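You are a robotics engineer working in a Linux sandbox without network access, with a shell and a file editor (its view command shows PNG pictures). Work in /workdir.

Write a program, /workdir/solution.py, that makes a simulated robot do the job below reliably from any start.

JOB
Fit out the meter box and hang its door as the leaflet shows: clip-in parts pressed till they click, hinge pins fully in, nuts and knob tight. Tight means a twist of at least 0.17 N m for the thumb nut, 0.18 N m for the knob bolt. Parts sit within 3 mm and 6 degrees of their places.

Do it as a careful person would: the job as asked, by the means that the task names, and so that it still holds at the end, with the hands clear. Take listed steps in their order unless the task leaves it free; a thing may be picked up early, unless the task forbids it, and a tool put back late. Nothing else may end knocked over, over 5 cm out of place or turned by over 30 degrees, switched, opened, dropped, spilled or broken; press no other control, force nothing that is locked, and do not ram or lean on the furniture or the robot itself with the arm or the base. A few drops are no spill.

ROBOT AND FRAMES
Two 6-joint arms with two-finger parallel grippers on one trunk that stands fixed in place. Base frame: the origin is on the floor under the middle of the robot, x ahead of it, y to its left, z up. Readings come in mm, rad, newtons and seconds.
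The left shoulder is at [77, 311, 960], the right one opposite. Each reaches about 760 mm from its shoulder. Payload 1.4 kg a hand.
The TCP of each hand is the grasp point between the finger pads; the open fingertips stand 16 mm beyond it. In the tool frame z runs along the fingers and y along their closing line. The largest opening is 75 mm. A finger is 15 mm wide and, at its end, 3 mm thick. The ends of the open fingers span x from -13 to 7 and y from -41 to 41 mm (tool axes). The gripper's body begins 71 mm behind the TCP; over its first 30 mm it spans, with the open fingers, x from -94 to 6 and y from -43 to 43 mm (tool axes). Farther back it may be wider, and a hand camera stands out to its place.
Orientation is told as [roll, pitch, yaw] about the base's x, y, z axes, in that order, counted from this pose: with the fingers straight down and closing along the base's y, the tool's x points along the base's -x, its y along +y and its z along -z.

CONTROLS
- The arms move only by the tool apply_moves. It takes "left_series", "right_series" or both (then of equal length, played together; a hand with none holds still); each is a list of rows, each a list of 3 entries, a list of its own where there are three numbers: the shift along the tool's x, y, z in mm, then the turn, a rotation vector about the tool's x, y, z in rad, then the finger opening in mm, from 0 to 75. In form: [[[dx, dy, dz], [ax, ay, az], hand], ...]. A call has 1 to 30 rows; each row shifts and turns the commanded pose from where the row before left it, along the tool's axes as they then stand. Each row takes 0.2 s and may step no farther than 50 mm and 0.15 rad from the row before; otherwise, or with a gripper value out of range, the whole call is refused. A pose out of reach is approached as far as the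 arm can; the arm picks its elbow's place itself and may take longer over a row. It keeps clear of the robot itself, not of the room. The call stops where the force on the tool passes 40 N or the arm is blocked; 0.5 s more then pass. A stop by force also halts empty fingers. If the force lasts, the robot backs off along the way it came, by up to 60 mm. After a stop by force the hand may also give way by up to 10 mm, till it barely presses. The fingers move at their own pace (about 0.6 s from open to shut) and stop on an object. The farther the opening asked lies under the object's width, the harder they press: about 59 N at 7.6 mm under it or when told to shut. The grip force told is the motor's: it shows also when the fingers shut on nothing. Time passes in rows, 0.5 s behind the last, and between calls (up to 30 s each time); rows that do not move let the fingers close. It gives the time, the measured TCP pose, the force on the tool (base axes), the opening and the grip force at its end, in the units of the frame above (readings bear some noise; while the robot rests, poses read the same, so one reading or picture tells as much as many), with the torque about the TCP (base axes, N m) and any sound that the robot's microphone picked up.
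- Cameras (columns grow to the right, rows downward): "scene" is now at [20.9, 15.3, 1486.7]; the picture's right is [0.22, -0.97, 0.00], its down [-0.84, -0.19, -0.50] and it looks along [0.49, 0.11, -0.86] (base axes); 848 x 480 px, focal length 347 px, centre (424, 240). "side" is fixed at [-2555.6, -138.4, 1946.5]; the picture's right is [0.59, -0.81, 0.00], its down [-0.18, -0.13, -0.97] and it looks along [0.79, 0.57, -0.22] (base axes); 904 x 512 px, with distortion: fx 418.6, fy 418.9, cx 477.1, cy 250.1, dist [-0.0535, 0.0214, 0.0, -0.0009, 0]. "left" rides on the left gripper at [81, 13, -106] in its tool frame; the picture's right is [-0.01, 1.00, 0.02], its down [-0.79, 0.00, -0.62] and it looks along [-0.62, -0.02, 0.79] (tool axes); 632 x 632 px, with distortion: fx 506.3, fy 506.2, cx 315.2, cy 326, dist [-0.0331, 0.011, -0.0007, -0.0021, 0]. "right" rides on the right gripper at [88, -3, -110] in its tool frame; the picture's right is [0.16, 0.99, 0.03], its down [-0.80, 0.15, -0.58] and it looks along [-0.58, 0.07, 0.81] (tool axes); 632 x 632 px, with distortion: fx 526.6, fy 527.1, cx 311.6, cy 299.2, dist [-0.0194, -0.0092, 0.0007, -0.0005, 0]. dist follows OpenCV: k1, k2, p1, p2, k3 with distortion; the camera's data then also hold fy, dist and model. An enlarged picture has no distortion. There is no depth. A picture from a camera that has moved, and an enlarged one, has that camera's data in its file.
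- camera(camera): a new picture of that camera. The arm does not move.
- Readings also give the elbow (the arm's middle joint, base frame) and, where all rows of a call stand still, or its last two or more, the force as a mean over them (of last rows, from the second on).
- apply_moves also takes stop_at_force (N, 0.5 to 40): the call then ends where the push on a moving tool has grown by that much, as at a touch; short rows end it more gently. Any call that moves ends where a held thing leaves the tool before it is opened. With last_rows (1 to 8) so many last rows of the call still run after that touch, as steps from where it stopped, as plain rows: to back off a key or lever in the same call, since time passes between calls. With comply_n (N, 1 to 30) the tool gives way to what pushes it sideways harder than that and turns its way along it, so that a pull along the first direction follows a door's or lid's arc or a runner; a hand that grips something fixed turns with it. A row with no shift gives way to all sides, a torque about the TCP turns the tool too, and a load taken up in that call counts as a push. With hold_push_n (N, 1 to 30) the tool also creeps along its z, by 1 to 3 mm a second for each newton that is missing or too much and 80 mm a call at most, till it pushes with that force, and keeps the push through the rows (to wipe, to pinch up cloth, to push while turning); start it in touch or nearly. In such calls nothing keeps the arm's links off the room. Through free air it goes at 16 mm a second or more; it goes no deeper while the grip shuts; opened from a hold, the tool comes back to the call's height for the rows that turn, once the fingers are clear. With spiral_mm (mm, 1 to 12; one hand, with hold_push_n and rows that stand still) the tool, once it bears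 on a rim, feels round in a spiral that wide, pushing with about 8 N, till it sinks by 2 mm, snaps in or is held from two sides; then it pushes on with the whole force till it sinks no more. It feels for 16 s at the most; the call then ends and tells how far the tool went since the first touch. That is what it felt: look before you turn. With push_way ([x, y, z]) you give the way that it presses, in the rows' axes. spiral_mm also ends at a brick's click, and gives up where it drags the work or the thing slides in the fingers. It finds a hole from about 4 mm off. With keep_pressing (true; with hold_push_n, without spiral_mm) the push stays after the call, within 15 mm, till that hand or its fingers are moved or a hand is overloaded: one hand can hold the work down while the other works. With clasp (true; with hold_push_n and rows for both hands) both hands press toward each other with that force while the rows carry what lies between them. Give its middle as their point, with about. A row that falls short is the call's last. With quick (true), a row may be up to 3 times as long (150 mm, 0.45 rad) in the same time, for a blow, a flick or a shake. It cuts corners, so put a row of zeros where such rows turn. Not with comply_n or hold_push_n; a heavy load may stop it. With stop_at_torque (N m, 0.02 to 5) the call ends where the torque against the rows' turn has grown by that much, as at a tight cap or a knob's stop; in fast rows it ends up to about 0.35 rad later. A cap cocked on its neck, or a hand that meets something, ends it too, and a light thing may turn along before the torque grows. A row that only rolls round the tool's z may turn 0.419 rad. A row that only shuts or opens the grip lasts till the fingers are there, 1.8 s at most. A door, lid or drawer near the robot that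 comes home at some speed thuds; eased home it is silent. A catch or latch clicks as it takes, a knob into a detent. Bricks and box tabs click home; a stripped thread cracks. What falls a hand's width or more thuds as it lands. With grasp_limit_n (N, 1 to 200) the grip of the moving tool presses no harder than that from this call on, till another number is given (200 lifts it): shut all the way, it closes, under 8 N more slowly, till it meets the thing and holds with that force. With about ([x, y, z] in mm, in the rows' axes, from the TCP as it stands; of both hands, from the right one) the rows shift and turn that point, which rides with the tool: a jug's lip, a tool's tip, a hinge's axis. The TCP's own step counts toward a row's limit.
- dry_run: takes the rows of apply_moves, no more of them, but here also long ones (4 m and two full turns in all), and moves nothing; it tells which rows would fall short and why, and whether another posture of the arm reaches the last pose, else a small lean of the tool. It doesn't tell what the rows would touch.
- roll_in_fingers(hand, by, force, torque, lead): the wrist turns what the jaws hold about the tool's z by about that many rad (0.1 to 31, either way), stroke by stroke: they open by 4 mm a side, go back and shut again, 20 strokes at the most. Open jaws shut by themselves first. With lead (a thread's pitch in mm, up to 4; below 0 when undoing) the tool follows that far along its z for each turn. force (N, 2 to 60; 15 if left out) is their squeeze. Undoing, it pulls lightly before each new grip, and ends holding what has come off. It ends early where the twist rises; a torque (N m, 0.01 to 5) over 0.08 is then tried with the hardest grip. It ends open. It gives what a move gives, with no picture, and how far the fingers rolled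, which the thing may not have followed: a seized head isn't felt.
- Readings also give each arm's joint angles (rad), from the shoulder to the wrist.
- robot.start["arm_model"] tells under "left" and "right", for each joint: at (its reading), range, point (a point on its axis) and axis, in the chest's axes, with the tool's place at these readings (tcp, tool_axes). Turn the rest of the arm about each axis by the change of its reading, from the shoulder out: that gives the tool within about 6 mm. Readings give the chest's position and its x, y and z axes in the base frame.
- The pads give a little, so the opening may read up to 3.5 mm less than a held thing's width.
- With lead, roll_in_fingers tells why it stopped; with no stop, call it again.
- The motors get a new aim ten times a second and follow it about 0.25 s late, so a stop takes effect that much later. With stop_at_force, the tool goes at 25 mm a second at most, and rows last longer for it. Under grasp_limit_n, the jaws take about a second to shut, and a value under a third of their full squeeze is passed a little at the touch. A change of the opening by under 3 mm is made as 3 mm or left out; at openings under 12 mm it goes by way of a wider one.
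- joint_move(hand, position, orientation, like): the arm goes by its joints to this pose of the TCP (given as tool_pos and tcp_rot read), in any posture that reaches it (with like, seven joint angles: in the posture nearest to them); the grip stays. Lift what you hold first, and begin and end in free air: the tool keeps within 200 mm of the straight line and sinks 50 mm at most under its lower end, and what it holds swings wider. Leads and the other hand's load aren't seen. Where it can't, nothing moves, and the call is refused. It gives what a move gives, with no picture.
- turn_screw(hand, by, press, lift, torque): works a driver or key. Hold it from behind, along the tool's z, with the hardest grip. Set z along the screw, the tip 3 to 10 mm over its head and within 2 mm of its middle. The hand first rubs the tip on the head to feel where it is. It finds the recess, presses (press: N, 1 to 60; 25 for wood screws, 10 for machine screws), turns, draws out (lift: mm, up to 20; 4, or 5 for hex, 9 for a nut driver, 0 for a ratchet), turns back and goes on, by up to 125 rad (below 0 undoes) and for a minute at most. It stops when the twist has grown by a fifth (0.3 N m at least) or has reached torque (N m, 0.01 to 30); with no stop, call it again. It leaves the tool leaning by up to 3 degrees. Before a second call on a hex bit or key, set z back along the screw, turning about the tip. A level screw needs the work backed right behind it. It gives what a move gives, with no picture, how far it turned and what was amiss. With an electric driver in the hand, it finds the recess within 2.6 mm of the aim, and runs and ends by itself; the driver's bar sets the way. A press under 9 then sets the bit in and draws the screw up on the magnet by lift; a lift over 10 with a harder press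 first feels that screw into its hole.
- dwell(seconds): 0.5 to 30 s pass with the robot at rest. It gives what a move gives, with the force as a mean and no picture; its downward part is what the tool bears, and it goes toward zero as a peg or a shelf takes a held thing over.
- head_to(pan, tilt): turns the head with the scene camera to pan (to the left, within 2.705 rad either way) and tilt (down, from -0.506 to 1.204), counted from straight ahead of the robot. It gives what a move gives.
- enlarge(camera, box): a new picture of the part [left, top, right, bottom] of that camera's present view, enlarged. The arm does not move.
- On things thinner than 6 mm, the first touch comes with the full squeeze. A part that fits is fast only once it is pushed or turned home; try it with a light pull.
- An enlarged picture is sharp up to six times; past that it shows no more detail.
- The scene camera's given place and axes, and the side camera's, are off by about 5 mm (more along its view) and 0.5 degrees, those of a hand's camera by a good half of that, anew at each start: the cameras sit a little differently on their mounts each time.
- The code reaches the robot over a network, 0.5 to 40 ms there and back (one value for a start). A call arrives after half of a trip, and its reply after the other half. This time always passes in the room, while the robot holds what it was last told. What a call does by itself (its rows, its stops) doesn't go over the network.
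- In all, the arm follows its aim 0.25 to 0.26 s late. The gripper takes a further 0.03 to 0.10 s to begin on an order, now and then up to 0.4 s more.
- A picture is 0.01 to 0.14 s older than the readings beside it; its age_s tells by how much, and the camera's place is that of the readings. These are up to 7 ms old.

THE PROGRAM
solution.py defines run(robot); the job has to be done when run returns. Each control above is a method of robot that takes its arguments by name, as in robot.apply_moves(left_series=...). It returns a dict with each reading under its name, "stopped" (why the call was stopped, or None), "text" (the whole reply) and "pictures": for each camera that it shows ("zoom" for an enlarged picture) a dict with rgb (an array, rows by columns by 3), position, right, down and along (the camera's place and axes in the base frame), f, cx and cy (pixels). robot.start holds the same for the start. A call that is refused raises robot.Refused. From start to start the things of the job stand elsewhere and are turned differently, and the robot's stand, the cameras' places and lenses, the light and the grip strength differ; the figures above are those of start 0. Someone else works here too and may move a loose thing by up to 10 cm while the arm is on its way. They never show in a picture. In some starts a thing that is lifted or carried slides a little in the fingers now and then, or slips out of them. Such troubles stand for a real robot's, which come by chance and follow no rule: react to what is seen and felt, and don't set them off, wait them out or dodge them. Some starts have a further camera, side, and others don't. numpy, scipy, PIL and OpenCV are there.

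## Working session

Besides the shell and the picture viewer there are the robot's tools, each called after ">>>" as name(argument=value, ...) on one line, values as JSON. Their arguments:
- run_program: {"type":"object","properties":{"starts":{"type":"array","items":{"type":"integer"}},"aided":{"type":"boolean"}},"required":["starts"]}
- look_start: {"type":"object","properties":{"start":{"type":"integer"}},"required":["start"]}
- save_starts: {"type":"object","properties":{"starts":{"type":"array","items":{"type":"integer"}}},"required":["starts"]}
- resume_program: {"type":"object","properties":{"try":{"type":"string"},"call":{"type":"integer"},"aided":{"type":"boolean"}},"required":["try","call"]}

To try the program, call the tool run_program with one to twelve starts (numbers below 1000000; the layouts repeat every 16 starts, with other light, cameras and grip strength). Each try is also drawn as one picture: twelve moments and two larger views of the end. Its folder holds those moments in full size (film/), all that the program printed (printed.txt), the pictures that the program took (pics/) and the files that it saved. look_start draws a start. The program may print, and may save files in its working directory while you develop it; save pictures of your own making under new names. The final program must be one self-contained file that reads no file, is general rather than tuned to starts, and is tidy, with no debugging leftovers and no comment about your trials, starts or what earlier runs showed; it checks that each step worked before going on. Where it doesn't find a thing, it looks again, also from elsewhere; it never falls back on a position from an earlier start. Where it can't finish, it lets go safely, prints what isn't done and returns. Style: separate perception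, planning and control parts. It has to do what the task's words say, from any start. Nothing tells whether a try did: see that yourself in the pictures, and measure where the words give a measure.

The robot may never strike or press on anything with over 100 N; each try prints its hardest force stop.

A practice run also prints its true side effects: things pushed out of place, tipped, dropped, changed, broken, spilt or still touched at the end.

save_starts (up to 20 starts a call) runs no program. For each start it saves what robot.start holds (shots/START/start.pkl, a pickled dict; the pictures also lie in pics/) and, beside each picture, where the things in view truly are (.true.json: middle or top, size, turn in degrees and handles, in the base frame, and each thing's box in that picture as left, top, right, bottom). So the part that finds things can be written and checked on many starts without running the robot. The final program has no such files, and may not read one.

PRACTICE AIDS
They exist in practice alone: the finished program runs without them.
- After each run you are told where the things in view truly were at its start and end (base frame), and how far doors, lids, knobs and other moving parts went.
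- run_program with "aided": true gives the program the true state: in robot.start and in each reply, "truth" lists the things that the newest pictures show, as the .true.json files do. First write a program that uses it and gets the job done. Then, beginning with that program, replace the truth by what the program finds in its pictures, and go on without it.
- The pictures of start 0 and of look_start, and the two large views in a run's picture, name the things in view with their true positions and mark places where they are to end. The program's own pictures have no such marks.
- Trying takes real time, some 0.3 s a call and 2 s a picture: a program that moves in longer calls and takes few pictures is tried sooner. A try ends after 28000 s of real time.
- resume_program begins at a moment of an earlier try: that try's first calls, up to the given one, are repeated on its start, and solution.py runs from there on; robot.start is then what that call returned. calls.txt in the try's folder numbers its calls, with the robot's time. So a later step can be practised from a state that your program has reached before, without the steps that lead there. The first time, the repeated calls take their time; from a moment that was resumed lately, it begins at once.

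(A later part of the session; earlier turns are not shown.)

```bash
cd /workdir && cat src/f_calibration.py src/f_world.py src/e_recognise.py
```

```text
# ======================================================================================
# Perception, part 3: where the hands and the cameras truly are.
# ======================================================================================

PLAY = -np.array([0.16, 0.08, 0.05, 0.03, 0.05, 0.06]) * DEG
Posture = collections.namedtuple("Posture", "reading strain")


class Calibration:
    """A Kalman filter over the box's place and size, the cameras' mounts and the errors of the joint readings.

    A joint's true angle is its reading plus a fixed offset, some play against the way it is strained, and a
    small remainder (the trim) that holds only near the latest look.
    """

    def __init__(self, mounts):
        fields = {"box": (np.zeros(5), [25, 25, 25, 0.04, 0.04]),
                  "scene": (np.zeros(6), [6, 6, 9, 0.01, 0.01, 0.01])}
        for hand in HANDS:
            fields[hand] = np.zeros(6), [3, 3, 3.5, 0.005, 0.005, 0.005]
            fields[hand, "offset"] = np.zeros(6), np.array([1.5, 1.5, 2, 3, 3, 3]) * DEG
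            fields[hand, "play"] = PLAY, np.full(6, 0.08 * DEG)
            fields[hand, "trim"] = np.zeros(6), np.zeros(6)
        ends = np.cumsum([len(mean) for mean, _ in fields.values()])
        self.slot = {name: slice(end - len(mean), end) for (name, (mean, _)), end in zip(fields.items(), ends)}
        self.state = np.concatenate([mean for mean, _ in fields.values()])
        self.covariance = np.diag(np.concatenate([deviation for _, deviation in fields.values()]) ** 2)
        self.mounts = mounts

    def __getitem__(self, name):
        return self.state[self.slot[name]]

    @property
    def box(self):
        *position, yaw, scale = self["box"]
        return Body(BOX, pose(position, rot(yaw * Z)), scale)

    @box.setter
    def box(self, body):
        self["box"][:] = *body.pose[:3, 3], yaw_of(body.pose), body.scale

    def mount(self, camera):
        """A hand camera's pose in its tool's frame; the scene camera's in the room."""
        return self.mounts[camera] @ pose(self[camera][:3], rot(self[camera][3:]))

    def error(self, hand, posture):
        """True joint angles less their readings."""
        return self[hand, "offset"] + self[hand, "trim"] + self[hand, "play"] * posture.strain

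    def tool(self, hand, posture):
        return forward(hand, posture.reading + self.error(hand, posture))

    def settle(self, *names):
        """From now on these fields count as known."""
        for name in names:
            self.covariance[self.slot[name]] = self.covariance[:, self.slot[name]] = 0

    def forget_trim(self, hand):
        slot = self.slot[hand, "trim"]
        self.settle((hand, "trim"))
        self.state[slot] = 0
        self.covariance[slot, slot] = np.diag(np.array([0.1, 0.1, 0.15, 0.2, 0.2, 0.2]) * DEG) ** 2

    def _slopes(self, camera, view, pivot):
        """The twist by which things should seem moved in the view, and how that changes with the state."""
        state, here = self.state, pose_twist(view.pose @ inverse(camera()), pivot)
        slopes = np.zeros((6, len(state)))
        for index in np.flatnonzero(np.diag(self.covariance)):
            self.state = state.copy()
            self.state[index] += 1e-6
            slopes[:, index] = (pose_twist(view.pose @ inverse(camera()), pivot) - here) / 1e-6
        self.state = state
        return here, slopes

    def learn(self, camera, view, fit, noise):
        """Takes in a fit of bodies whose places are known but for `noise` (see `spread`).

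        `camera()` gives the camera's pose among these bodies by the filter's state.
        """
        noise, before = noise @ noise.T + np.linalg.inv(fit.information + np.diag([1e-4] * 3 + [1] * 3)), self.state
        for _ in range(3 if norm(fit.twist[:3]) > 6 else 1):
            expected, slopes = self._slopes(camera, view, fit.pivot)
            gain = self.covariance @ slopes.T @ np.linalg.inv(slopes @ self.covariance @ slopes.T + noise)
            self.state = before + gain @ (fit.twist - expected + slopes @ (self.state - before))
        keep = np.eye(len(before)) - gain @ slopes
        self.covariance = keep @ self.covariance @ keep.T + gain @ noise @ gain.T
        view.move_to(camera())

    def observe(self, camera, view, bodies, pivot, noise, least, blockers=()):
        """Fits the bodies to the view and, if the score is at least `least`, learns from that. Gives the fit."""
        slopes = self._slopes(camera, view, pivot)[1]
        doubt = 1.5 * np.linalg.cholesky(slopes @ self.covariance @ slopes.T + noise @ noise.T)
        wide = norm(doubt[:3]) > 12
        fit = align_widely(view, bodies, doubt, pivot, blockers) if wide else align([view], bodies, doubt, pivot, blockers)
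        if fit.score >= least:
            self.learn(camera, view, fit, noise)
        return fit


# ======================================================================================
# Perception, part 4: the state of the bench.
# ======================================================================================

HEAD_PAN, HEAD_TILT, TILE = 0.08, 0.92, np.array([159, 90])
LOOSE = ((DOOR, 1), (FUSE_BOARD, 1), (METER, 1), (WINDOW, 1), (SWITCH, 1), (COVER, 1), (CARRIER, 3), (LINK, 1),
         (CABLE_GROMMET, 2), (EARTH_GROMMET, 1), (NUT, 2))


class Trouble(Exception):
    """Something was not found, or an action did not come out as it should."""


class Part:
    """One part of the kit: where it is (None while that is not known) and whether it has been fitted."""

    def __init__(self, kind, body=None):
        self.kind, self.body, self.fitted = kind, body, False


class World:
    """Keeps track of the box on its board and of the parts, by the head's and the hands' cameras."""

    def __init__(self, robot):
        self.robot, self.parts, self.home = robot, [], None
        start = robot.start
        self.calibration = Calibration({
            hand: inverse(pose_from_reading(start[hand + "_tool_pos"], start[hand + "_tcp_rot"]))
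            @ camera_pose(start["pictures"][hand]) for hand in HANDS})

    @property
    def box(self):
        return self.calibration.box

    @property
    def jig(self):
        box = self.box
        return [box, Body(BOARD, box.pose, box.scale), Body(RACK_SHAPE, box.pose, box.scale)]

    def bodies(self, *without):
        return self.jig + [part.body for part in self.parts if part.body and part not in without]

    def relief(self, bodies):
        return Relief(self.box.world((0, 0, BENCH_TOP))[2], bodies)

    def whole_view(self):
        return View(self.robot.camera(camera="scene")["pictures"]["scene"])

    def scene_view(self, points):
        """A sharp view from the head of the region round some points."""
        pixels = self.overview.project(points)
        low, high = np.clip([pixels.min(0) - 6, pixels.max(0) + 6], 0, self.overview.size)
        counts = np.maximum(np.ceil((high - low) / (TILE - 1)), 1).astype(int)
        first = np.clip((low + high - counts * (TILE - 1)) / 2, 0, None).astype(int)
        corners = [np.minimum(first + index * (TILE - 1), self.overview.size - TILE) for index in np.ndindex(*counts)]
        tiles = [self.robot.enlarge(camera="scene", box=[*c.tolist(), *(c + TILE).tolist()]) for c in corners]
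        return View(stitch([tile["pictures"]["zoom"] for tile in tiles]), self.calibration.mount("scene"))

    def hand_view(self, arm):
        picture = self.robot.camera(camera=arm.hand)["pictures"][arm.hand]
        arm.note_pose(camera_pose(picture) @ inverse(self.calibration.mounts[arm.hand]))
        view = View(picture, arm.tool @ self.calibration.mount(arm.hand))
        view.blockers = [Body(gripper_shape(round(arm.width)), arm.tool)] + ([arm.held] if arm.part else [])
        return view

    def find_box(self):
        """Turns the head to the bench and finds the box."""
        for pan, tilt in ((0, 0), (0.12, -0.05), (-0.12, 0.05)):
            self.robot.head_to(pan=HEAD_PAN + pan, tilt=HEAD_TILT + tilt)
            view = self.overview = self.whole_view()
            self.calibration.mounts["scene"] = view.pose
            places = itertools.product(range(450, 771, 80), range(-240, 321, 80), range(-105, -74, 5))
            hits = [slide(view, Body(BOX, pose((x, y, 765), rot(Z * yaw * DEG)), 0.96), 14) for x, y, yaw in places]
            self.calibration.box = max(hits, key=lambda hit: hit[0])[1]
            sharp, motion, middle = self.scene_view(self.jig[1].corners), np.eye(4), self.box.middle
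            for picture, across, along, lean, turn, count in (
                    (view, 4, 40, 0.01, 0.05, 1), (view, 2, 15, 0.012, 0.012, 3),
                    (sharp.reduced(2), 1.5, 5, 0.008, 0.004, 3), (sharp, 2, 2, 0.004, 0.004, 3)):
                doubt = spread([across, across, along], 0, frame(Y, middle - view.eye)) + spread(0, [lean, lean, turn])
                fit = align([picture], [body.at(motion @ body.pose) for body in self.jig[:count]], doubt, limit=1200)
                motion = fit.motion @ motion
            if fit.score > 0.3:
                fit = Fit(pose_twist(motion, middle), middle, fit.score, fit.information, fit.samples)
                return self.calibration.learn(self._among_jig("scene"), sharp, fit, spread(0.3, 0.001))
        raise Trouble("the box was not found")

    def _among_jig(self, camera, arm=None):
        """A function that gives a camera's pose among the jig's bodies as they now stand, by the filter's state."""
        then = self.box

        def place():
            now, eye = self.box, (arm.tool if arm else np.eye(4)) @ self.calibration.mount(camera)
            return then.place(pose(now.local(eye[:3, 3]), now.pose[:3, :3].T @ eye[:3, :3]))

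        return place

    def sight_fingers(self, arm, view):
        """Learns from the empty fingers' outline how the camera sits on the hand."""
        view = copy.copy(view)
        view.pose, view.blockers = self.calibration.mount(arm.hand), []
        return self.calibration.observe(lambda: self.calibration.mount(arm.hand), view,
                                        [Body(gripper_shape(round(arm.width, 1)), np.eye(4))], np.zeros(3),
                                        spread(0.3, 0.01), 0.35)

    def sight(self, arm, view, pivot, least=0.3):
        """Learns from the things in a hand's view where the hand is. Tells whether they were recognised."""
        self.calibration.forget_trim(arm.hand)
        camera = self._among_jig(arm.hand, arm)
        view.move_to(camera())
        firm, loose = self._firm_and_loose()
        return self.calibration.observe(camera, view, firm, pivot, spread(0.15, 0.001), least, loose).score >= least

    def sight_part(self, view, part):
        """Corrects a lying part's place from a hand's view. Tells whether it was there."""
        body, near = part.body, [other for other in self.bodies(part) if other.distance(part.body.middle) < 200]
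        turn = min(3.0 / body.radius, 0.1)
        fit = align([view], [body], spread([3.0, 3.0, 1.5], [0.3 * turn, 0.3 * turn, turn]), None, near, 200)
        if fit.score > 0.3:
            part.body = body.at(fit.motion @ body.pose)
        return fit.score > 0.3

    def sight_depth(self, view, part, axis=Z):
        """Corrects how deep a part sits in its seat. Tells whether it is seen there, or None if the seat is hidden."""
        doubt = spread([0.4, 0.4, 2.5], [0.005, 0.005, 0.15 if part.kind.round else 0.005], frame(X + Y, axis))
        fit = align([view], [part.body], doubt, None, self.bodies(part))
        if fit.samples < 25:
            return None
        if fit.score > 0.3:
            part.body = part.body.at(shifted(part.body.pose, axis * (fit.twist[:3] @ axis)))
        return fit.score > 0.3

    def sight_load(self, arm, view, doubt=2.0):
        """Corrects how a part sits in the fingers. Tells whether the view, as far as it shows the part, agrees."""
        tool, held = arm.tool, arm.held
        view = copy.copy(view)
        view.blockers = view.blockers[:1]
        turn = min(doubt / held.radius, 0.12)
        across = spread([doubt, 0.6, 0.15 * doubt ** 2], 0, frame(tool[:3, 1], held.middle - view.eye))
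        fit = align([view], [held], across + spread(0, [0.012, max(turn, 0.04), 0.012], tool),
                    apply(tool, (0, 0, 8)), self.bodies(), 200)
        if fit.score > 0.3 and fit.samples > 40:
            arm.load = held.at(inverse(tool) @ fit.motion @ held.pose)
        return fit.score > 0.3 or fit.samples <= 40

    def take_stock(self):
        """Fixes the box's place as known and finds all the parts."""
        self.calibration.settle("box", "scene")
        box = self.home = self.box
        self.overview.pose = self.calibration.mount("scene")
        self.parts = [Part(kind) for kind, count in LOOSE for _ in range(count)]
        self.parts += [Part(kind, Body(kind.shape, box.place(place), box.scale))
                       for kind, place in zip((KNOB, PIN, PIN), (KNOB_IN_RACK, *PINS_IN_RACK))]
        self.survey()

    def move_jig(self, motion):
        """Notes that the board has slid, with all that is on it."""
        self.calibration.box = self.box.at(motion @ self.box.pose)
        for part in self.parts:
            part.body = part.body and part.body.at(motion @ part.body.pose)

    def track_jig(self, doubt=3.0):
        """Finds from the head how far the board has slid. Gives the view."""
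        view = self.scene_view(self.jig[1].corners if doubt > 5 else self.box.corners)
        firm, loose = self._firm_and_loose()
        level = spread([doubt, doubt, 0], [0, 0, doubt / 250])
        fit = align_widely(view, firm, level, self.box.middle, loose) if doubt > 5 else None
        if fit and fit.score > 0.25:
            self.move_jig(twist_pose(fit.twist * [1, 1, 0, 0, 0, 1], fit.pivot))
            (firm, loose), level = self._firm_and_loose(), level * 2 / doubt
        fit = align([view], firm, level, self.box.middle, loose, limit=1200)
        if fit.score < 0.25:
            raise Trouble("the box is not seen where it should be")
        self.move_jig(fit.motion)
        return view

    def _firm_and_loose(self):
        return (self.jig + [part.body for part in self.parts if part.body and part.fitted],
                [part.body for part in self.parts if part.body and not part.fitted])

    def finder(self, view):
        grey = np.median(view.rgb[silhouette(view, [self.box]) > 0], axis=0)
        return Finder(view, self.box, grey, self.relief(self.jig + [part.body for part in self.parts if part.fitted]))

    def survey(self):
        """Looks over the whole bench for the parts whose place is not known, or that have left it."""
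        area = rectangle(1150, (BENCH_FRONT - 10, BOARD_Y[1] + 70), BOARD_TOP)
        finder = self.finder(self.scene_view(np.vstack([self.box.world(area), self.home.world(area)])))
        for part in self.parts:
            if part.body and not part.fitted and not finder.confirms(part.body, self.bodies(part)):
                part.body = None
        for kind in dict.fromkeys(part.kind for part in self.parts):
            missing = [part for part in self.parts if part.kind is kind and not part.body]
            for part, guess in zip(missing, finder.find(kind, len(missing), self.bodies()) if missing else []):
                if guess.score > 0.25:
                    part.body = guess.body


# ======================================================================================
# Perception, part 2: finding the loose parts by colour and outline.
# ======================================================================================

def ramp(value, none, full):
    return np.clip((value - none) / (full - none), 0, 1)


def surroundings(values):
    """The median over a wide area round each pixel, for values between -3 and 3."""
    levels = np.clip(128 + 40 * values[::4, ::4], 0, 255).astype(np.uint8)
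    return (cv2.resize(cv2.medianBlur(levels, 31), values.shape[::-1]).astype(np.float32) - 128) / 40


def colour_maps(view, grey):
    """For each of the kit's colours, how well each pixel has it; `grey` is how steel looks."""
    red, green, blue = cv2.split(np.log((view.rgb + np.float32(8)) / (grey + 8).astype(np.float32)))
    redness, yellowness, light = red - green, green - blue, green - surroundings(green)
    tint, golden = np.hypot(redness, yellowness), yellowness - np.maximum(surroundings(yellowness), 0.25)
    glint = ramp(light, 0.25, 0.5) * ramp(green, 0.5, 0.7) * ramp(yellowness, 0.1, 0.2)
    maps = {"black": ramp(light, -0.25, -0.55) * ramp(tint, 0.28, 0.14),
            "white": ramp(tint, 0.2, 0.11) * ramp(green, -0.5, 0.2),
            "steel": ramp(tint, 0.2, 0.11) * ramp(green, -1.0, -0.3),
            "green": ramp(redness, -0.15, -0.35),
            "yellow": ramp(golden, 0.25, 0.5) * ramp(green, -0.6, 0.0),
            "brass": np.maximum(ramp(golden, 0.1, 0.3) * ramp(redness, -0.15, 0.0), glint),
            "brown": ramp(redness, 0.15, 0.28) * ramp(green, -0.25, -0.5)}
    return {**maps, "ivory": maps["white"], "iron": maps["black"]}


def silhouette(view, bodies):
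    mask = np.zeros(view.size[::-1], np.uint8)
    for _, corners in layers(bodies):
        paint(mask, view.project(corners), 1)
    return mask


Guess = collections.namedtuple("Guess", "score body leaning doubt")


def best_first(guesses):
    return sorted(guesses, key=lambda guess: -guess.score)


class Finder:
    """Looks for parts in one view of the bench; `ground` is what they may be lying on."""

    def __init__(self, view, box, grey, ground):
        self.view, self.ground, self.box = view, ground, box
        self.coarse, self.coarser = view.reduced(2), view.reduced(6)
        self.colours = colour_maps(self.coarse, grey)

    def find(self, kind, count, known):
        """The best guesses for up to `count` parts of a kind, apart from the known bodies."""
        guesses = [guess for site in self._sites(kind, 2 * count + 7, known) for guess in self._guesses(kind, site)]
        guesses = best_first(guesses)[:8 + 6 * count]
        found = []
        for guess in best_first(self.refine(kind, g, known) for g in guesses if g.score > 0.35 * guesses[0].score):
            if len(found) < count and self._covered(guess.body, [other.body for other in found]) < 0.3:
                found.append(guess)
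        return found

    def refine(self, kind, guess, known):
        """Fits a guess to the sharp picture, keeping it on the ground."""
        body = guess.body
        turn = min(2.5 / body.radius, 0.14)
        lean = max(turn, 0.1 * (not kind.large)) if guess.leaning else 0.004
        near = [other for other in known if other.distance(body.middle) < body.radius + 40]
        for share in (1.0, 0.3):
            fit = align([self.view], [body], share * spread([1.5, 1.5, 0.5], [lean, lean, turn]), None, near, 40)
            body = self._settled(body.at(fit.motion @ body.pose))
        score = fit.score * self._size_credit(body) * self._colour_share(kind, body, near)
        return guess._replace(score=score - guess.doubt - 0.12 * self._topples(body), body=body)

    def confirms(self, body, known):
        """Whether a body is still seen where it was, or would be hidden there."""
        fit = align([self.view], [body], spread([2.0, 2.0, 0.5], min(1.5 / body.radius, 0.08)), None, known, 40)
        return fit.score > 0.33 or fit.samples < 25

    def _sites(self, kind, count, known):
        """Pixels about which there is much of the kind's colour, and no known thing to account for it."""
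        view = self.coarse
        free = np.zeros(view.size[::-1], np.float32)
        paint(free, view.project(self.box.world(rectangle(1150, (BENCH_FRONT - 10, BOARD_Y[1] + 60 * kind.large), BOARD_TOP))), 1.0)
        alike = ("black", "iron", "hole", "ink") if kind.colour == "black" else (kind.colour,)
        alike += ("white", "ivory", "steel") if kind.colour in ("white", "steel") else ()
        for item, corners in layers([body for body in known if body.radius > 70], True):
            if item.colour != "wood":
                paint(free, view.project(corners), 0.3 * (item.colour not in alike))
        free *= 1 - cv2.dilate(silhouette(view, [body for body in known if body.radius <= 70]), None)
        size = np.sort(kind.shape.high - kind.shape.low)[1] * self.box.scale * view.pixels_per_mm(self.box.middle)
        amount = self.colours[kind.colour] * free
        amount = cv2.blur(cv2.blur(amount, (int(size),) * 2), (7, 7)) - 0.6 * cv2.blur(amount, (int(3 * size),) * 2)
        enough = max(0.04, 0.2 * amount.max())
        for _ in range(count):
            _, most, _, site = cv2.minMaxLoc(amount)
            if most > enough:
                yield np.array(site, float)
                cv2.circle(amount, site, int(0.7 * size), 0.0, -1)

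    def _guesses(self, kind, site):
        """The likeliest few ways in which a part might lie at a site."""
        view = self.coarser if kind.large else self.coarse
        spot = self.coarse.at_height(site, self.box.pose[2, 3] - 4)
        radius = kind.shape.radius * self.box.scale

        def attempt(middle, rotation, reach, leaning, doubt):
            body = Body(kind.shape, pose(middle - rotation @ kind.shape.middle * self.box.scale, rotation), self.box.scale)
            score, body = slide(view, body, math.ceil(reach * view.pixels_per_mm(spot)))
            return Guess(score * self._size_credit(body) - doubt / 2, body, leaning, doubt)

        guesses = best_first(attempt(spot, rotation, 5 + 0.3 * radius, leaning, doubt)
                             for rotation, leaning, doubt in self._attitudes(kind, spot, radius))
        best = [guess for guess in guesses if not guess.leaning][:4]
        for guess in [guess for guess in guesses if guess.leaning][:3]:
            for turn in itertools.product((0.25, 0.25, 0.12), (X, -X, Y, -Y, Z, -Z)):
                rotation = rot(turn[0] * turn[1] * (0.2 if kind.large else 1)) @ guess.body.pose[:3, :3]
                guess = best_first([guess, attempt(guess.body.middle, rotation, 3, True, guess.doubt)])[0]
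            best.append(guess)
        return [guess._replace(score=guess.score * self._colour_share(kind, guess.body)) for guess in best]

    def _attitudes(self, kind, spot, radius):
        """Each way of lying flat, and of leaning where the ground has a step, with how unlikely it is."""
        ring = circle(1.0, 0.0, sides=48)
        heights = self.ground.height(spot + (radius + 12) * ring)
        axis = cross(unit((heights - heights.mean()) @ ring), Z)
        leans = [0.0]
        if np.ptp(heights) > 5:
            leans += [0.12] if kind.large else [0.3, 0.6, 0.9]
        steps = 2 * round(min(max(0.9 * radius, 18), 72) / 2)
        for lean, (rank, rest) in itertools.product(leans, enumerate(kind.rests)):
            folds = len(kind.alike) if abs(rest[2, 2]) > 0.9 else 1
            doubt = 0.04 * (lean > 0) + 0.06 * (rank > 1 and not kind.round)
            for step in range(1 if folds >= 12 else math.ceil(steps / folds)):
                yield rot(lean * axis) @ rot(Z * 2 * math.pi * step / steps) @ rest, lean > 0, doubt

    def _settled(self, body):
        """The body moved along its line of sight to the lowest place where it is not sunk in the ground."""
        ray = body.middle - self.view.eye
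        points = body.world(body.shape.points[thin_out(len(body.shape.points), 300)])
        shifts = np.arange(body.corners[:, 2].min() - self.ground.bench, -110, -0.5)[:, None] * ray / -ray[2]
        moved = points + shifts[:, None]
        sunk = (self.ground.height(moved, -2) - moved[..., 2]).max(1)
        first = np.argmax(sunk < 0.5)
        return body.at(shifted(body.pose, shifts[first] + np.clip(sunk[first], 0, 0.5) * ray / ray[2]))

    def _topples(self, body):
        """From 0, where the body's middle lies over what bears it, to 1, where it lies well outside."""
        points = body.world(body.shape.points)
        gaps = points[:, 2] - self.ground.height(points, 2)
        feet = cv2.convexHull(points[gaps < max(gaps.min(), 0) + 2, :2].astype(np.float32))
        return float(ramp(-cv2.pointPolygonTest(feet, body.middle[:2].tolist(), True), 1, 3))

    def _size_credit(self, body):
        """Favours a guess that accounts for more of the picture."""
        _, width, length = np.sort(body.shape.high - body.shape.low) * body.scale * self.view.pixels_per_mm(body.middle)
        return min(self.view.area(body) / (width * length), 1.0) ** 0.3

    def _patch(self, body):
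        """The window of the coarse view round a body, and its corner."""
        pixels = self.coarse.project(body.corners)
        low = np.clip(pixels.min(0) - 6, 0, self.coarse.size - 2).astype(int)
        high = np.clip(pixels.max(0) + 7, low + 1, self.coarse.size).astype(int)
        return (slice(low[1], high[1]), slice(low[0], high[0])), low

    def _colour_share(self, kind, body, others=()):
        """How well the colours bear a guess out: right ones inside, others round it, no second part in its place."""
        window, corner = self._patch(body)
        names = ["outside", "any", *self.colours]
        labels = np.zeros(self.coarse.rgb[window].shape[:2], np.uint8)
        for item, corners in layers([body], True):
            if isinstance(item, Piece) or body.pose[:3, :3] @ item.normal @ (self.view.eye - corners[0]) > 0:
                paint(labels, self.coarse.project(corners) - corner, names.index(item.colour) if item.colour in names else 1)
        right = sum(self.colours[names[k]][window][labels == k].sum() for k in np.unique(labels) if k > 1)
        ring = (cv2.dilate(labels, None, iterations=4) > 0) & (cv2.dilate(labels, None) == 0)
        spill = self.colours[kind.colour][window][ring].sum() / max(ring.sum(), 1)
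        taken = self._covered(body, [other for other in others if other.radius <= 70])
        return float(ramp(right / max((labels > 1).sum(), 1), 0, 0.65) * (1 - 0.7 * spill) * ramp(taken, 0.7, 0.25))

    def _covered(self, body, others):
        if not others:
            return 0.0
        own = silhouette(self.coarse, [body])
        return np.count_nonzero(own & silhouette(self.coarse, others)) / max(np.count_nonzero(own), 1)
```

```bash
cd /workdir && cat src/g_planning.py
```

```text
# ======================================================================================
# Planning: grasps, places to set a part down between grasps, and ways through the air.
# ======================================================================================

FINGERTIP = FINGER_SECTIONS[0][0]
HOVER, STROKE_STEP, STROKE_PLAY = 28.0, 7.5 * DEG, 12.0
PARKED = {"left": pose((190, 470, 1000), rot(Z * 30 * DEG) @ TOOL_DOWN),
          "right": pose((190, -400, 1000), rot(Z * -15 * DEG) @ TOOL_DOWN)}
Grasp = collections.namedtuple("Grasp", "hand tool width")
Transfer = collections.namedtuple("Transfer", "grasp place final")


@functools.lru_cache(maxsize=None)
def grasp_table(kind, scale):
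    """All sound grasps on a kind: the tool's poses in the part's frame, the widths and how poorly each holds."""
    body, rows = Body(kind.shape, np.eye(4), scale), []
    grid = np.array(list(itertools.product(np.linspace(-0.45, 0.45, 10), repeat=2)))
    for hold in kind.holds:
        along, height, width = cross(hold.across, Z), hold.z[1] - hold.z[0], hold.width * scale
        middle = np.array([*hold.at, np.mean(hold.z)]) * scale
        face = middle + grid @ np.array([along * min(hold.length, 30), Z * height]) * scale
        balls = gripper_balls(round(width + 2), (90, 0, -118))
        for angle, side, depth in itertools.product(np.arange(-172.5, 181, 7.5) * DEG, (1, -1), (0, 2, 4, 6.5, 10)):
            rotation = frame(side * hold.across, math.sin(angle) * along - math.cos(angle) * Z)
            tool = pose(middle - rotation @ (0, 0, FINGERTIP - depth), rotation)
            x, _, z = apply(inverse(tool), face).T
            on_pad = (z < FINGERTIP) & (z > -5) & (x < FINGER_FRONT) & (x > -6 - 0.5 * (FINGERTIP - z))
            area = on_pad.mean() * min(hold.length, 30) * height
            if area > 25 and (body.distance(apply(tool, balls[:, :3])) - balls[:, 3]).min() > 0:
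                rows.append((tool, width, 2.5 * ramp(area, min(0.95 * hold.length * height, 150), 25)))
    tools, widths, flaws = map(np.array, zip(*rows))
    turns = kind.alike[:len(kind.alike) // 2] if kind.round else kind.alike[:1]
    return (turns[:, None] @ tools).reshape(-1, 4, 4), np.tile(widths, len(turns)), np.tile(flaws, len(turns))


def lifted(tools, height):
    tools = np.array(tools)
    tools[..., 2, 3] += height
    return tools


def room_behind(home, points):
    """How far points keep from the leaflet that stands behind the box, and from the wall at the bench's end."""
    x, y, z = np.moveaxis(home.local(points), -1, 0)
    return np.minimum(np.maximum(BOARD_Y[1] + 12 + 0.2 * z - y, np.abs(x) - 300), 640 - x)


class Space:
    """The room that the hands have: over the relief, short of the leaflet behind the box and of the bench's ends."""

    MARGINS = (0, 1, 2, 3, 4, 6, 8, 11, 15, 19, 24, 30, 38, 48)

    def __init__(self, relief, home, cameras):
        self.relief, self.home, self.cameras = relief, home, cameras

    def balls(self, hand, opening, load=None):
        balls = gripper_balls(round(opening), self.cameras[hand]).copy()
        balls[:, 3] += 0.015 * np.linalg.norm(balls[:, ::2] - (0, FINGERTIP), axis=1)
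        if load is None:
            return balls
        points = load.world(load.shape.points[thin_out(len(load.shape.points), 200)])
        return np.vstack([balls, np.column_stack([points, np.zeros(len(points))])])

    def clearance(self, tools, balls, steps=(-2, 0, 1, 2, 3, 5)):
        """For each tool pose, how far the balls keep from the relief (up to the last step), and from the bounds."""
        points = (balls[:, :3] @ np.swapaxes(tools[:, :3, :3], 1, 2) + tools[:, None, :3, 3]).astype(np.float32)
        cells, free = self.relief.cells(points), np.full(points.shape[:2], -999.0, np.float32)
        over = points[..., 2] - balls[:, 3].astype(np.float32) - np.float32(self.relief.bench)
        for step in steps:
            margins = np.abs(np.subtract.outer(balls[:, 3] + step, self.MARGINS)).argmin(1)
            for number in np.unique(margins):
                some = np.flatnonzero(margins == number)
                heights = self.relief.grown(self.MARGINS[number]).ravel()[cells[:, some]]
                free[:, some] = np.maximum(free[:, some], np.minimum(over[:, some] - heights / np.float32(10), step))
        return np.column_stack([free.min(1), (room_behind(self.home, points) - balls[:, 3]).min(1)])

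    def blindness(self, hand, tools, target):
        """For each tool pose, from 0 to 1, how badly the hand's camera sees a point."""
        eyes = tools[:, :3, :3] @ self.cameras[hand] + tools[:, :3, 3]
        rays = target + np.linspace(0.08, 0.9, 50)[:, None, None] * (eyes - target)
        hidden = ramp((self.relief.height(rays, 1) - rays[..., 2]).max(0), -2, 4)
        return np.maximum(hidden, ramp(unit(eyes - target)[:, 2], 0.45, 0.1))

    def route(self, hand, start, goal, opening, load=None):
        """Joint waypoints from one posture to another, by the lowest way that keeps clear."""
        balls, steps = self.balls(hand, opening, load), (0, 3, 6, 12)
        ends = np.array([forward(hand, start), forward(hand, goal)])
        at_ends = self.clearance(ends, balls, steps)
        best, least = None, math.inf
        for corners in self._detours(hand, start, goal, ends):
            tools = np.array([forward(hand, a + (b - a) * share) for a, b in zip(corners, corners[1:])
                              for share in np.linspace(0, 1, 2 + int(sweep(b - a) / 14))])
            away = np.linalg.norm(tools[:, None, :3, 3] - ends[:, :3, 3], axis=2)
            needed = np.minimum((at_ends - 2.5 + 0.15 * np.maximum(away - 60, 0)[..., None]).min(1), 11)
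            lack = float((needed - self.clearance(tools, balls, steps)).max())
            if lack < least:
                best, least = corners, lack
            if lack <= 0:
                break
        return best if least < 8 else None

    def _detours(self, hand, start, goal, ends):
        yield [start, goal]
        for rise, back in sorted(itertools.product((0, 20, 45, 75, 110, 150), (0, 50, 110)), key=sum):
            height = ends[:, 2, 3].max() + rise
            ups = [reachable_near(hand, lifted(end, (height - end[2, 3]) * share)) for end in ends for share in (0.5, 1)]
            backs = [reachable_near(hand, shifted(forward(hand, up), -back * X)) for up in ups[1::2] if back]
            yield [start, ups[0], ups[1], *backs, ups[3], ups[2], goal]


def sweep(turns):
    """About how far (mm) the gripper's outermost points go with these turns of the joints."""
    return norm(turns * [500, 450, 300, 220, 180, 200])


def reachable_near(hand, tool):
    """Joints for a tool pose, leaning the tool outward about its TCP if it is out of reach."""
    side = cross(unit((tool[:3, 3] - ARM_BASE[hand]) * [1, 1, 0]), Z)
    leans = np.arange(0, 0.7, 0.02)
    joints, margins = solve_joints(hand, [turned(tool, lean * side, tool[:3, 3]) for lean in leans])
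    return np.clip(joints[np.argmax(np.minimum(margins, 0.1) - 0.05 * leans)], JOINT_LOW + 0.05, JOINT_HIGH - 0.05)


def nearest_pose(hand, joints, tools, space, opening):
    """Which of some tool poses is in reach, keeps clear of things and is nearest to a posture."""
    postures, margins = solve_joints(hand, tools)
    costs = np.array([sweep(posture - joints) for posture in postures]) + 2e4 * np.maximum(0.16 - margins, 0)
    costs += 1e3 * ramp(tools[:, 2, 2], -0.5, 0)
    some = np.argsort(costs)[:200]
    free = space.clearance(tools[some], space.balls(hand, opening)).min(1)
    return some[np.argmin(costs[some] + 400 * np.maximum(2 - free, 0))]


class Planner:
    """Finds the cheapest chain of picks and puts that takes a part from where it lies to one of some places."""

    PICK_COST = 4.0

    def __init__(self, kind, scale, space, offsets):
        self.tools, self.widths, self.flaws = grasp_table(kind, scale)
        self.space, self.offsets, self.middle = space, offsets, kind.shape.middle * scale

    def _reach_costs(self, place):
        """For each hand and grasp at one place, the cost of the posture."""
        tools = place @ self.tools
        costs = np.full((2, len(tools)), np.inf)
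        some = np.flatnonzero(tools[:, 2, 2] < -0.1)
        lean = np.arccos(-tools[some, 2, 2].clip(-1, 1)) ** 2
        for number, hand in enumerate(HANDS):
            if norm(place[:2, 3] - ARM_BASE[hand][:2]) < 820:
                margin = np.minimum(*(solve_joints(hand, lifted(tools[some], rise), self.offsets[hand])[1] + 0.001 * rise
                                      for rise in (0, HOVER)))
                costs[number, some] = np.where(margin > 0.09, 2 * ramp(margin, 0.25, 0.09) + lean, np.inf)
        return costs

    def _crowding_costs(self, place, costs, spare):
        """Adds the costs of coming close to things, with the fingers opened by `spare`, and of a poor view."""
        for (number, hand), width in itertools.product(enumerate(HANDS), np.unique(self.widths)):
            some = np.flatnonzero(np.isfinite(costs[number]) & (self.widths == width))
            balls = self.space.balls(hand, min(width + spare, 75))
            if len(some):
                costs[number, some], before = np.inf, costs[number].copy()
                some = some[self.space.clearance(place @ self.tools[some], balls[::-5], (0,)).min(1) >= 0]
                free = self.space.clearance(place @ self.tools[some], balls).min(1)
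                blind = self.space.blindness(hand, lifted(place @ self.tools[some], 15), apply(place, self.middle) + 5 * Z)
                costs[number, some] = before[some] + np.where(free > 0, 4 * ramp(free, 5, 0) ** 2, np.inf) + 6 * blind
        return costs

    def first_transfer(self, start, goals, stops, goal_flaws=0.0, start_flaws=0.0):
        """The first pick and put of the best chain, or None. `stops` are places where the part may be set down."""
        places = [start, *goals, *stops]
        costs = np.array([self._reach_costs(place) for place in places]) + self.flaws / 2
        tilts = np.abs((np.array(places)[:, None, 2, :3] * self.tools[:, :3, 1]).sum(-1))
        costs[0] += np.where(tilts[0] < 0.65, 6 * tilts[0] ** 2, np.inf) + start_flaws
        costs[1:1 + len(goals)] += goal_flaws
        costs[1 + len(goals):] += np.where(tilts[1 + len(goals):, None] < 0.1, 0, np.inf)
        costs, checked = costs.reshape(len(places), -1), set()
        while True:
            chain = self._cheapest_chain(costs, len(goals))
            if not chain:
                return None
            fresh = {0, *(place for _, place in chain)} - checked
            if not fresh:
                number, index = divmod(chain[0][0], len(self.tools))
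                grasp = Grasp(HANDS[number], self.tools[index], self.widths[index])
                return Transfer(grasp, places[chain[0][1]], len(chain) == 1)
            for place in fresh:
                self._crowding_costs(places[place], costs[place].reshape(2, -1), 5 if 0 < place <= len(goals) else 7)
            checked |= fresh

    def _cheapest_chain(self, costs, goal_count):
        """Pairs of grasp and place that lead from place 0 to a goal."""
        to_go = np.full(len(costs), np.inf)
        to_go[1:1 + goal_count] = 0
        stages = []
        for _ in range(4):
            onward = costs + to_go[:, None]
            totals = costs + onward.min(0) + self.PICK_COST
            to_go = totals.min(1)
            stages.append((to_go[0], totals.argmin(1), onward))
            to_go[0] = np.inf
            if min(stage[0] for stage in stages) < to_go.min() + self.PICK_COST:
                break
        length = int(np.argmin([stage[0] for stage in stages]))
        chain, place = [], 0
        for _, grasps, onward in stages[length::-1] if np.isfinite(stages[length][0]) else []:
            chain.append((grasps[place], int(onward[:, grasps[place]].argmin())))
            place = chain[-1][1]
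        return chain


def turning_stroke(kind, scale, place, space, offsets):
    """The best hand, and its tool's poses through one clockwise stroke, to turn a part about its upright axis."""
    tools, widths, flaws = grasp_table(kind, scale)
    some = (tools[:, 0, 1] > 0.999) & (tools[:, 2, 2] < -0.6) & (flaws < flaws.min() + 1.2)
    count = round(2 * math.pi / STROKE_STEP)
    turns = place @ np.array([pose(rotation=rot(-Z * k * STROKE_STEP)) for k in range(count)])
    best, most = None, -math.inf
    for hand, (tool, flaw) in itertools.product(HANDS, zip(tools[some], flaws[some])):
        poses = turns @ tool
        good = solve_joints(hand, [poses, lifted(poses, 15)], offsets[hand])[1].min(0) > 0.13
        if good.sum() > 4:
            good[good] = space.clearance(poses[good], space.balls(hand, widths[0] + STROKE_PLAY)).min(1) > 0.9
            lengths = [min(np.argmin(np.append(np.roll(good, -first), False)), 25) for first in range(count)]
            first = int(np.argmax(lengths))
            merit = math.log(lengths[first] + 1) - 0.7 * flaw - 2.0 * math.acos(max(-tool[2, 2], 0) - 1e-9)
            if lengths[first] > 4 and merit > most:
                best, most = (hand, np.roll(poses, -first, 0)[:lengths[first]], widths[0]), merit
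    return best


def resting_places(kind, box, relief, near):
    """Ways to set a part down on free spots of the board: before each arm, between them and near a point."""
    top = box.world((0, 0, BOARD_TOP))[2]
    flat = np.abs(relief.bench + relief.grown(0) / 10 - top) < 1
    room = cv2.distanceTransform(flat.astype(np.uint8), cv2.DIST_L2, 3)[::4, ::4]
    spots = np.moveaxis(np.indices(room.shape), 0, -1) * 4 + relief.CORNER
    radius = kind.shape.radius * box.scale
    places = []
    for wish in ((450, 250), (430, 0), (450, -250), near[:2]):
        cost = np.linalg.norm(spots - wish, axis=2) - 6 * np.minimum(room, radius + 30) + 1e4 * (room < radius + 4)
        best = np.unravel_index(cost.argmin(), cost.shape)
        for rest, yaw in itertools.product(kind.stands if cost[best] < 5e3 else [], np.arange(0, 360, 30)):
            body = Body(kind.shape, pose(rotation=rot(Z * yaw * DEG) @ rest), box.scale)
            places.append(shifted(body.pose, np.append(spots[best] - body.middle[:2], top - body.corners[:, 2].min())))
            if kind.round and rest[2, 2] > 0.9:
                break
    return places


def wide_resting_places(kind, box, home, relief):
    """Ways to lay the fuse board or the door down so that it lies firm: on the board, or across the box's rim."""
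    corners = kind.shape.pieces[0].corners[:4] * box.scale
    outline = np.vstack([np.linspace(a, b, int(norm(b - a) / 3)) for a, b in zip(corners, np.roll(corners, -1, 0))])
    inside = np.vstack([outline[::4] * share for share in np.linspace(0.1, 1, 10)])
    spots = np.array(list(itertools.product(range(350, 651, 30), range(-450, 541, 30), [0])))
    places = []
    for yaw, level in itertools.product(np.arange(0, 180, 15) * DEG + yaw_of(box.pose), (BOARD_TOP, RIM)):
        turn, height = rot(Z * yaw), box.world((0, 0, level))[2]
        tops = relief.height(spots[:, None] + inside @ turn.T, 8).max(1)
        for spot in spots[np.abs(tops - height) < 1]:
            rim = spot + outline @ turn.T
            feet = rim[relief.height(rim, 1) > height - 1, :2].astype(np.float32)
            if len(feet) > 2 and cv2.pointPolygonTest(cv2.convexHull(feet), spot[:2].tolist(), True) > 22:
                if room_behind(home, rim + height * Z).min() > 5:
                    places += [pose(spot + height * Z, turn @ rot(Z * half)) for half in (0, math.pi)]
    return places


def wall_pose(hand, box, x, distance, offset):
    """A pose in which the shut fingers hook behind the box's front wall, or (to go back) point at its face."""
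    if distance < 0:
        spot, finger, leans = box.world((x, -100.4, RIM)), (FINGER_FRONT, 0, -9), np.arange(0.1, 0.9, 0.03)
        outward = unit((spot - ARM_BASE[hand]) * [1, 1, 0])
    else:
        spot, finger, leans = box.world((x, -102, 30)), (-6, 0, FINGERTIP), np.arange(0.9, 1.1, 0.03)
        outward = unit(unit((spot - ARM_BASE[hand]) * [1, 1, 0]) + 2 * box.pose[:3, 1])
    turns = [frame(-box.pose[:3, 0], math.sin(lean) * outward - math.cos(lean) * Z) for lean in leans]
    tools = [pose(spot - turn @ finger, turn) for turn in turns]
    margins = np.min([solve_joints(hand, [shifted(tool, shift) for tool in tools], offset)[1]
                      for shift in (0 * Z, 20 * Z, distance * box.pose[:3, 1])], 0)
    return tools[np.argmax(np.minimum(margins, 0.14) - 0.01 * leans)]


def viewing_postures(hand, mount, box, count):
    """Postures, as unlike as can be, from which a hand's camera sees the box from a safe height."""
    random, tools = np.random.default_rng(0), []
    for _ in range(2500):
        rotation = rot(Z * random.uniform(-1.9, 1.9)) @ rot(np.append(random.uniform(-0.6, 0.6, 2), 0)) @ TOOL_DOWN
        sight = rotation @ apply(mount, (0, -30, random.uniform(270, 400)))
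        tools.append(pose(box.world((*random.uniform(-40, 40, 2), 20)) - sight, rotation))
    joints, margins = solve_joints(hand, tools)
    joints = joints[(margins > 0.22) & (np.array(tools)[:, 2, 3] > box.world((0, 0, RIM))[2] + 85)]
    chosen = [joints[np.argmin(np.linalg.norm(joints - np.median(joints, 0), axis=1))]]
    while len(chosen) < count:
        chosen.append(joints[np.argmax(np.linalg.norm((joints[:, None] - chosen) * [2, 2, 1, 1, 1, 0.5], axis=2).min(1))])
    return chosen
```

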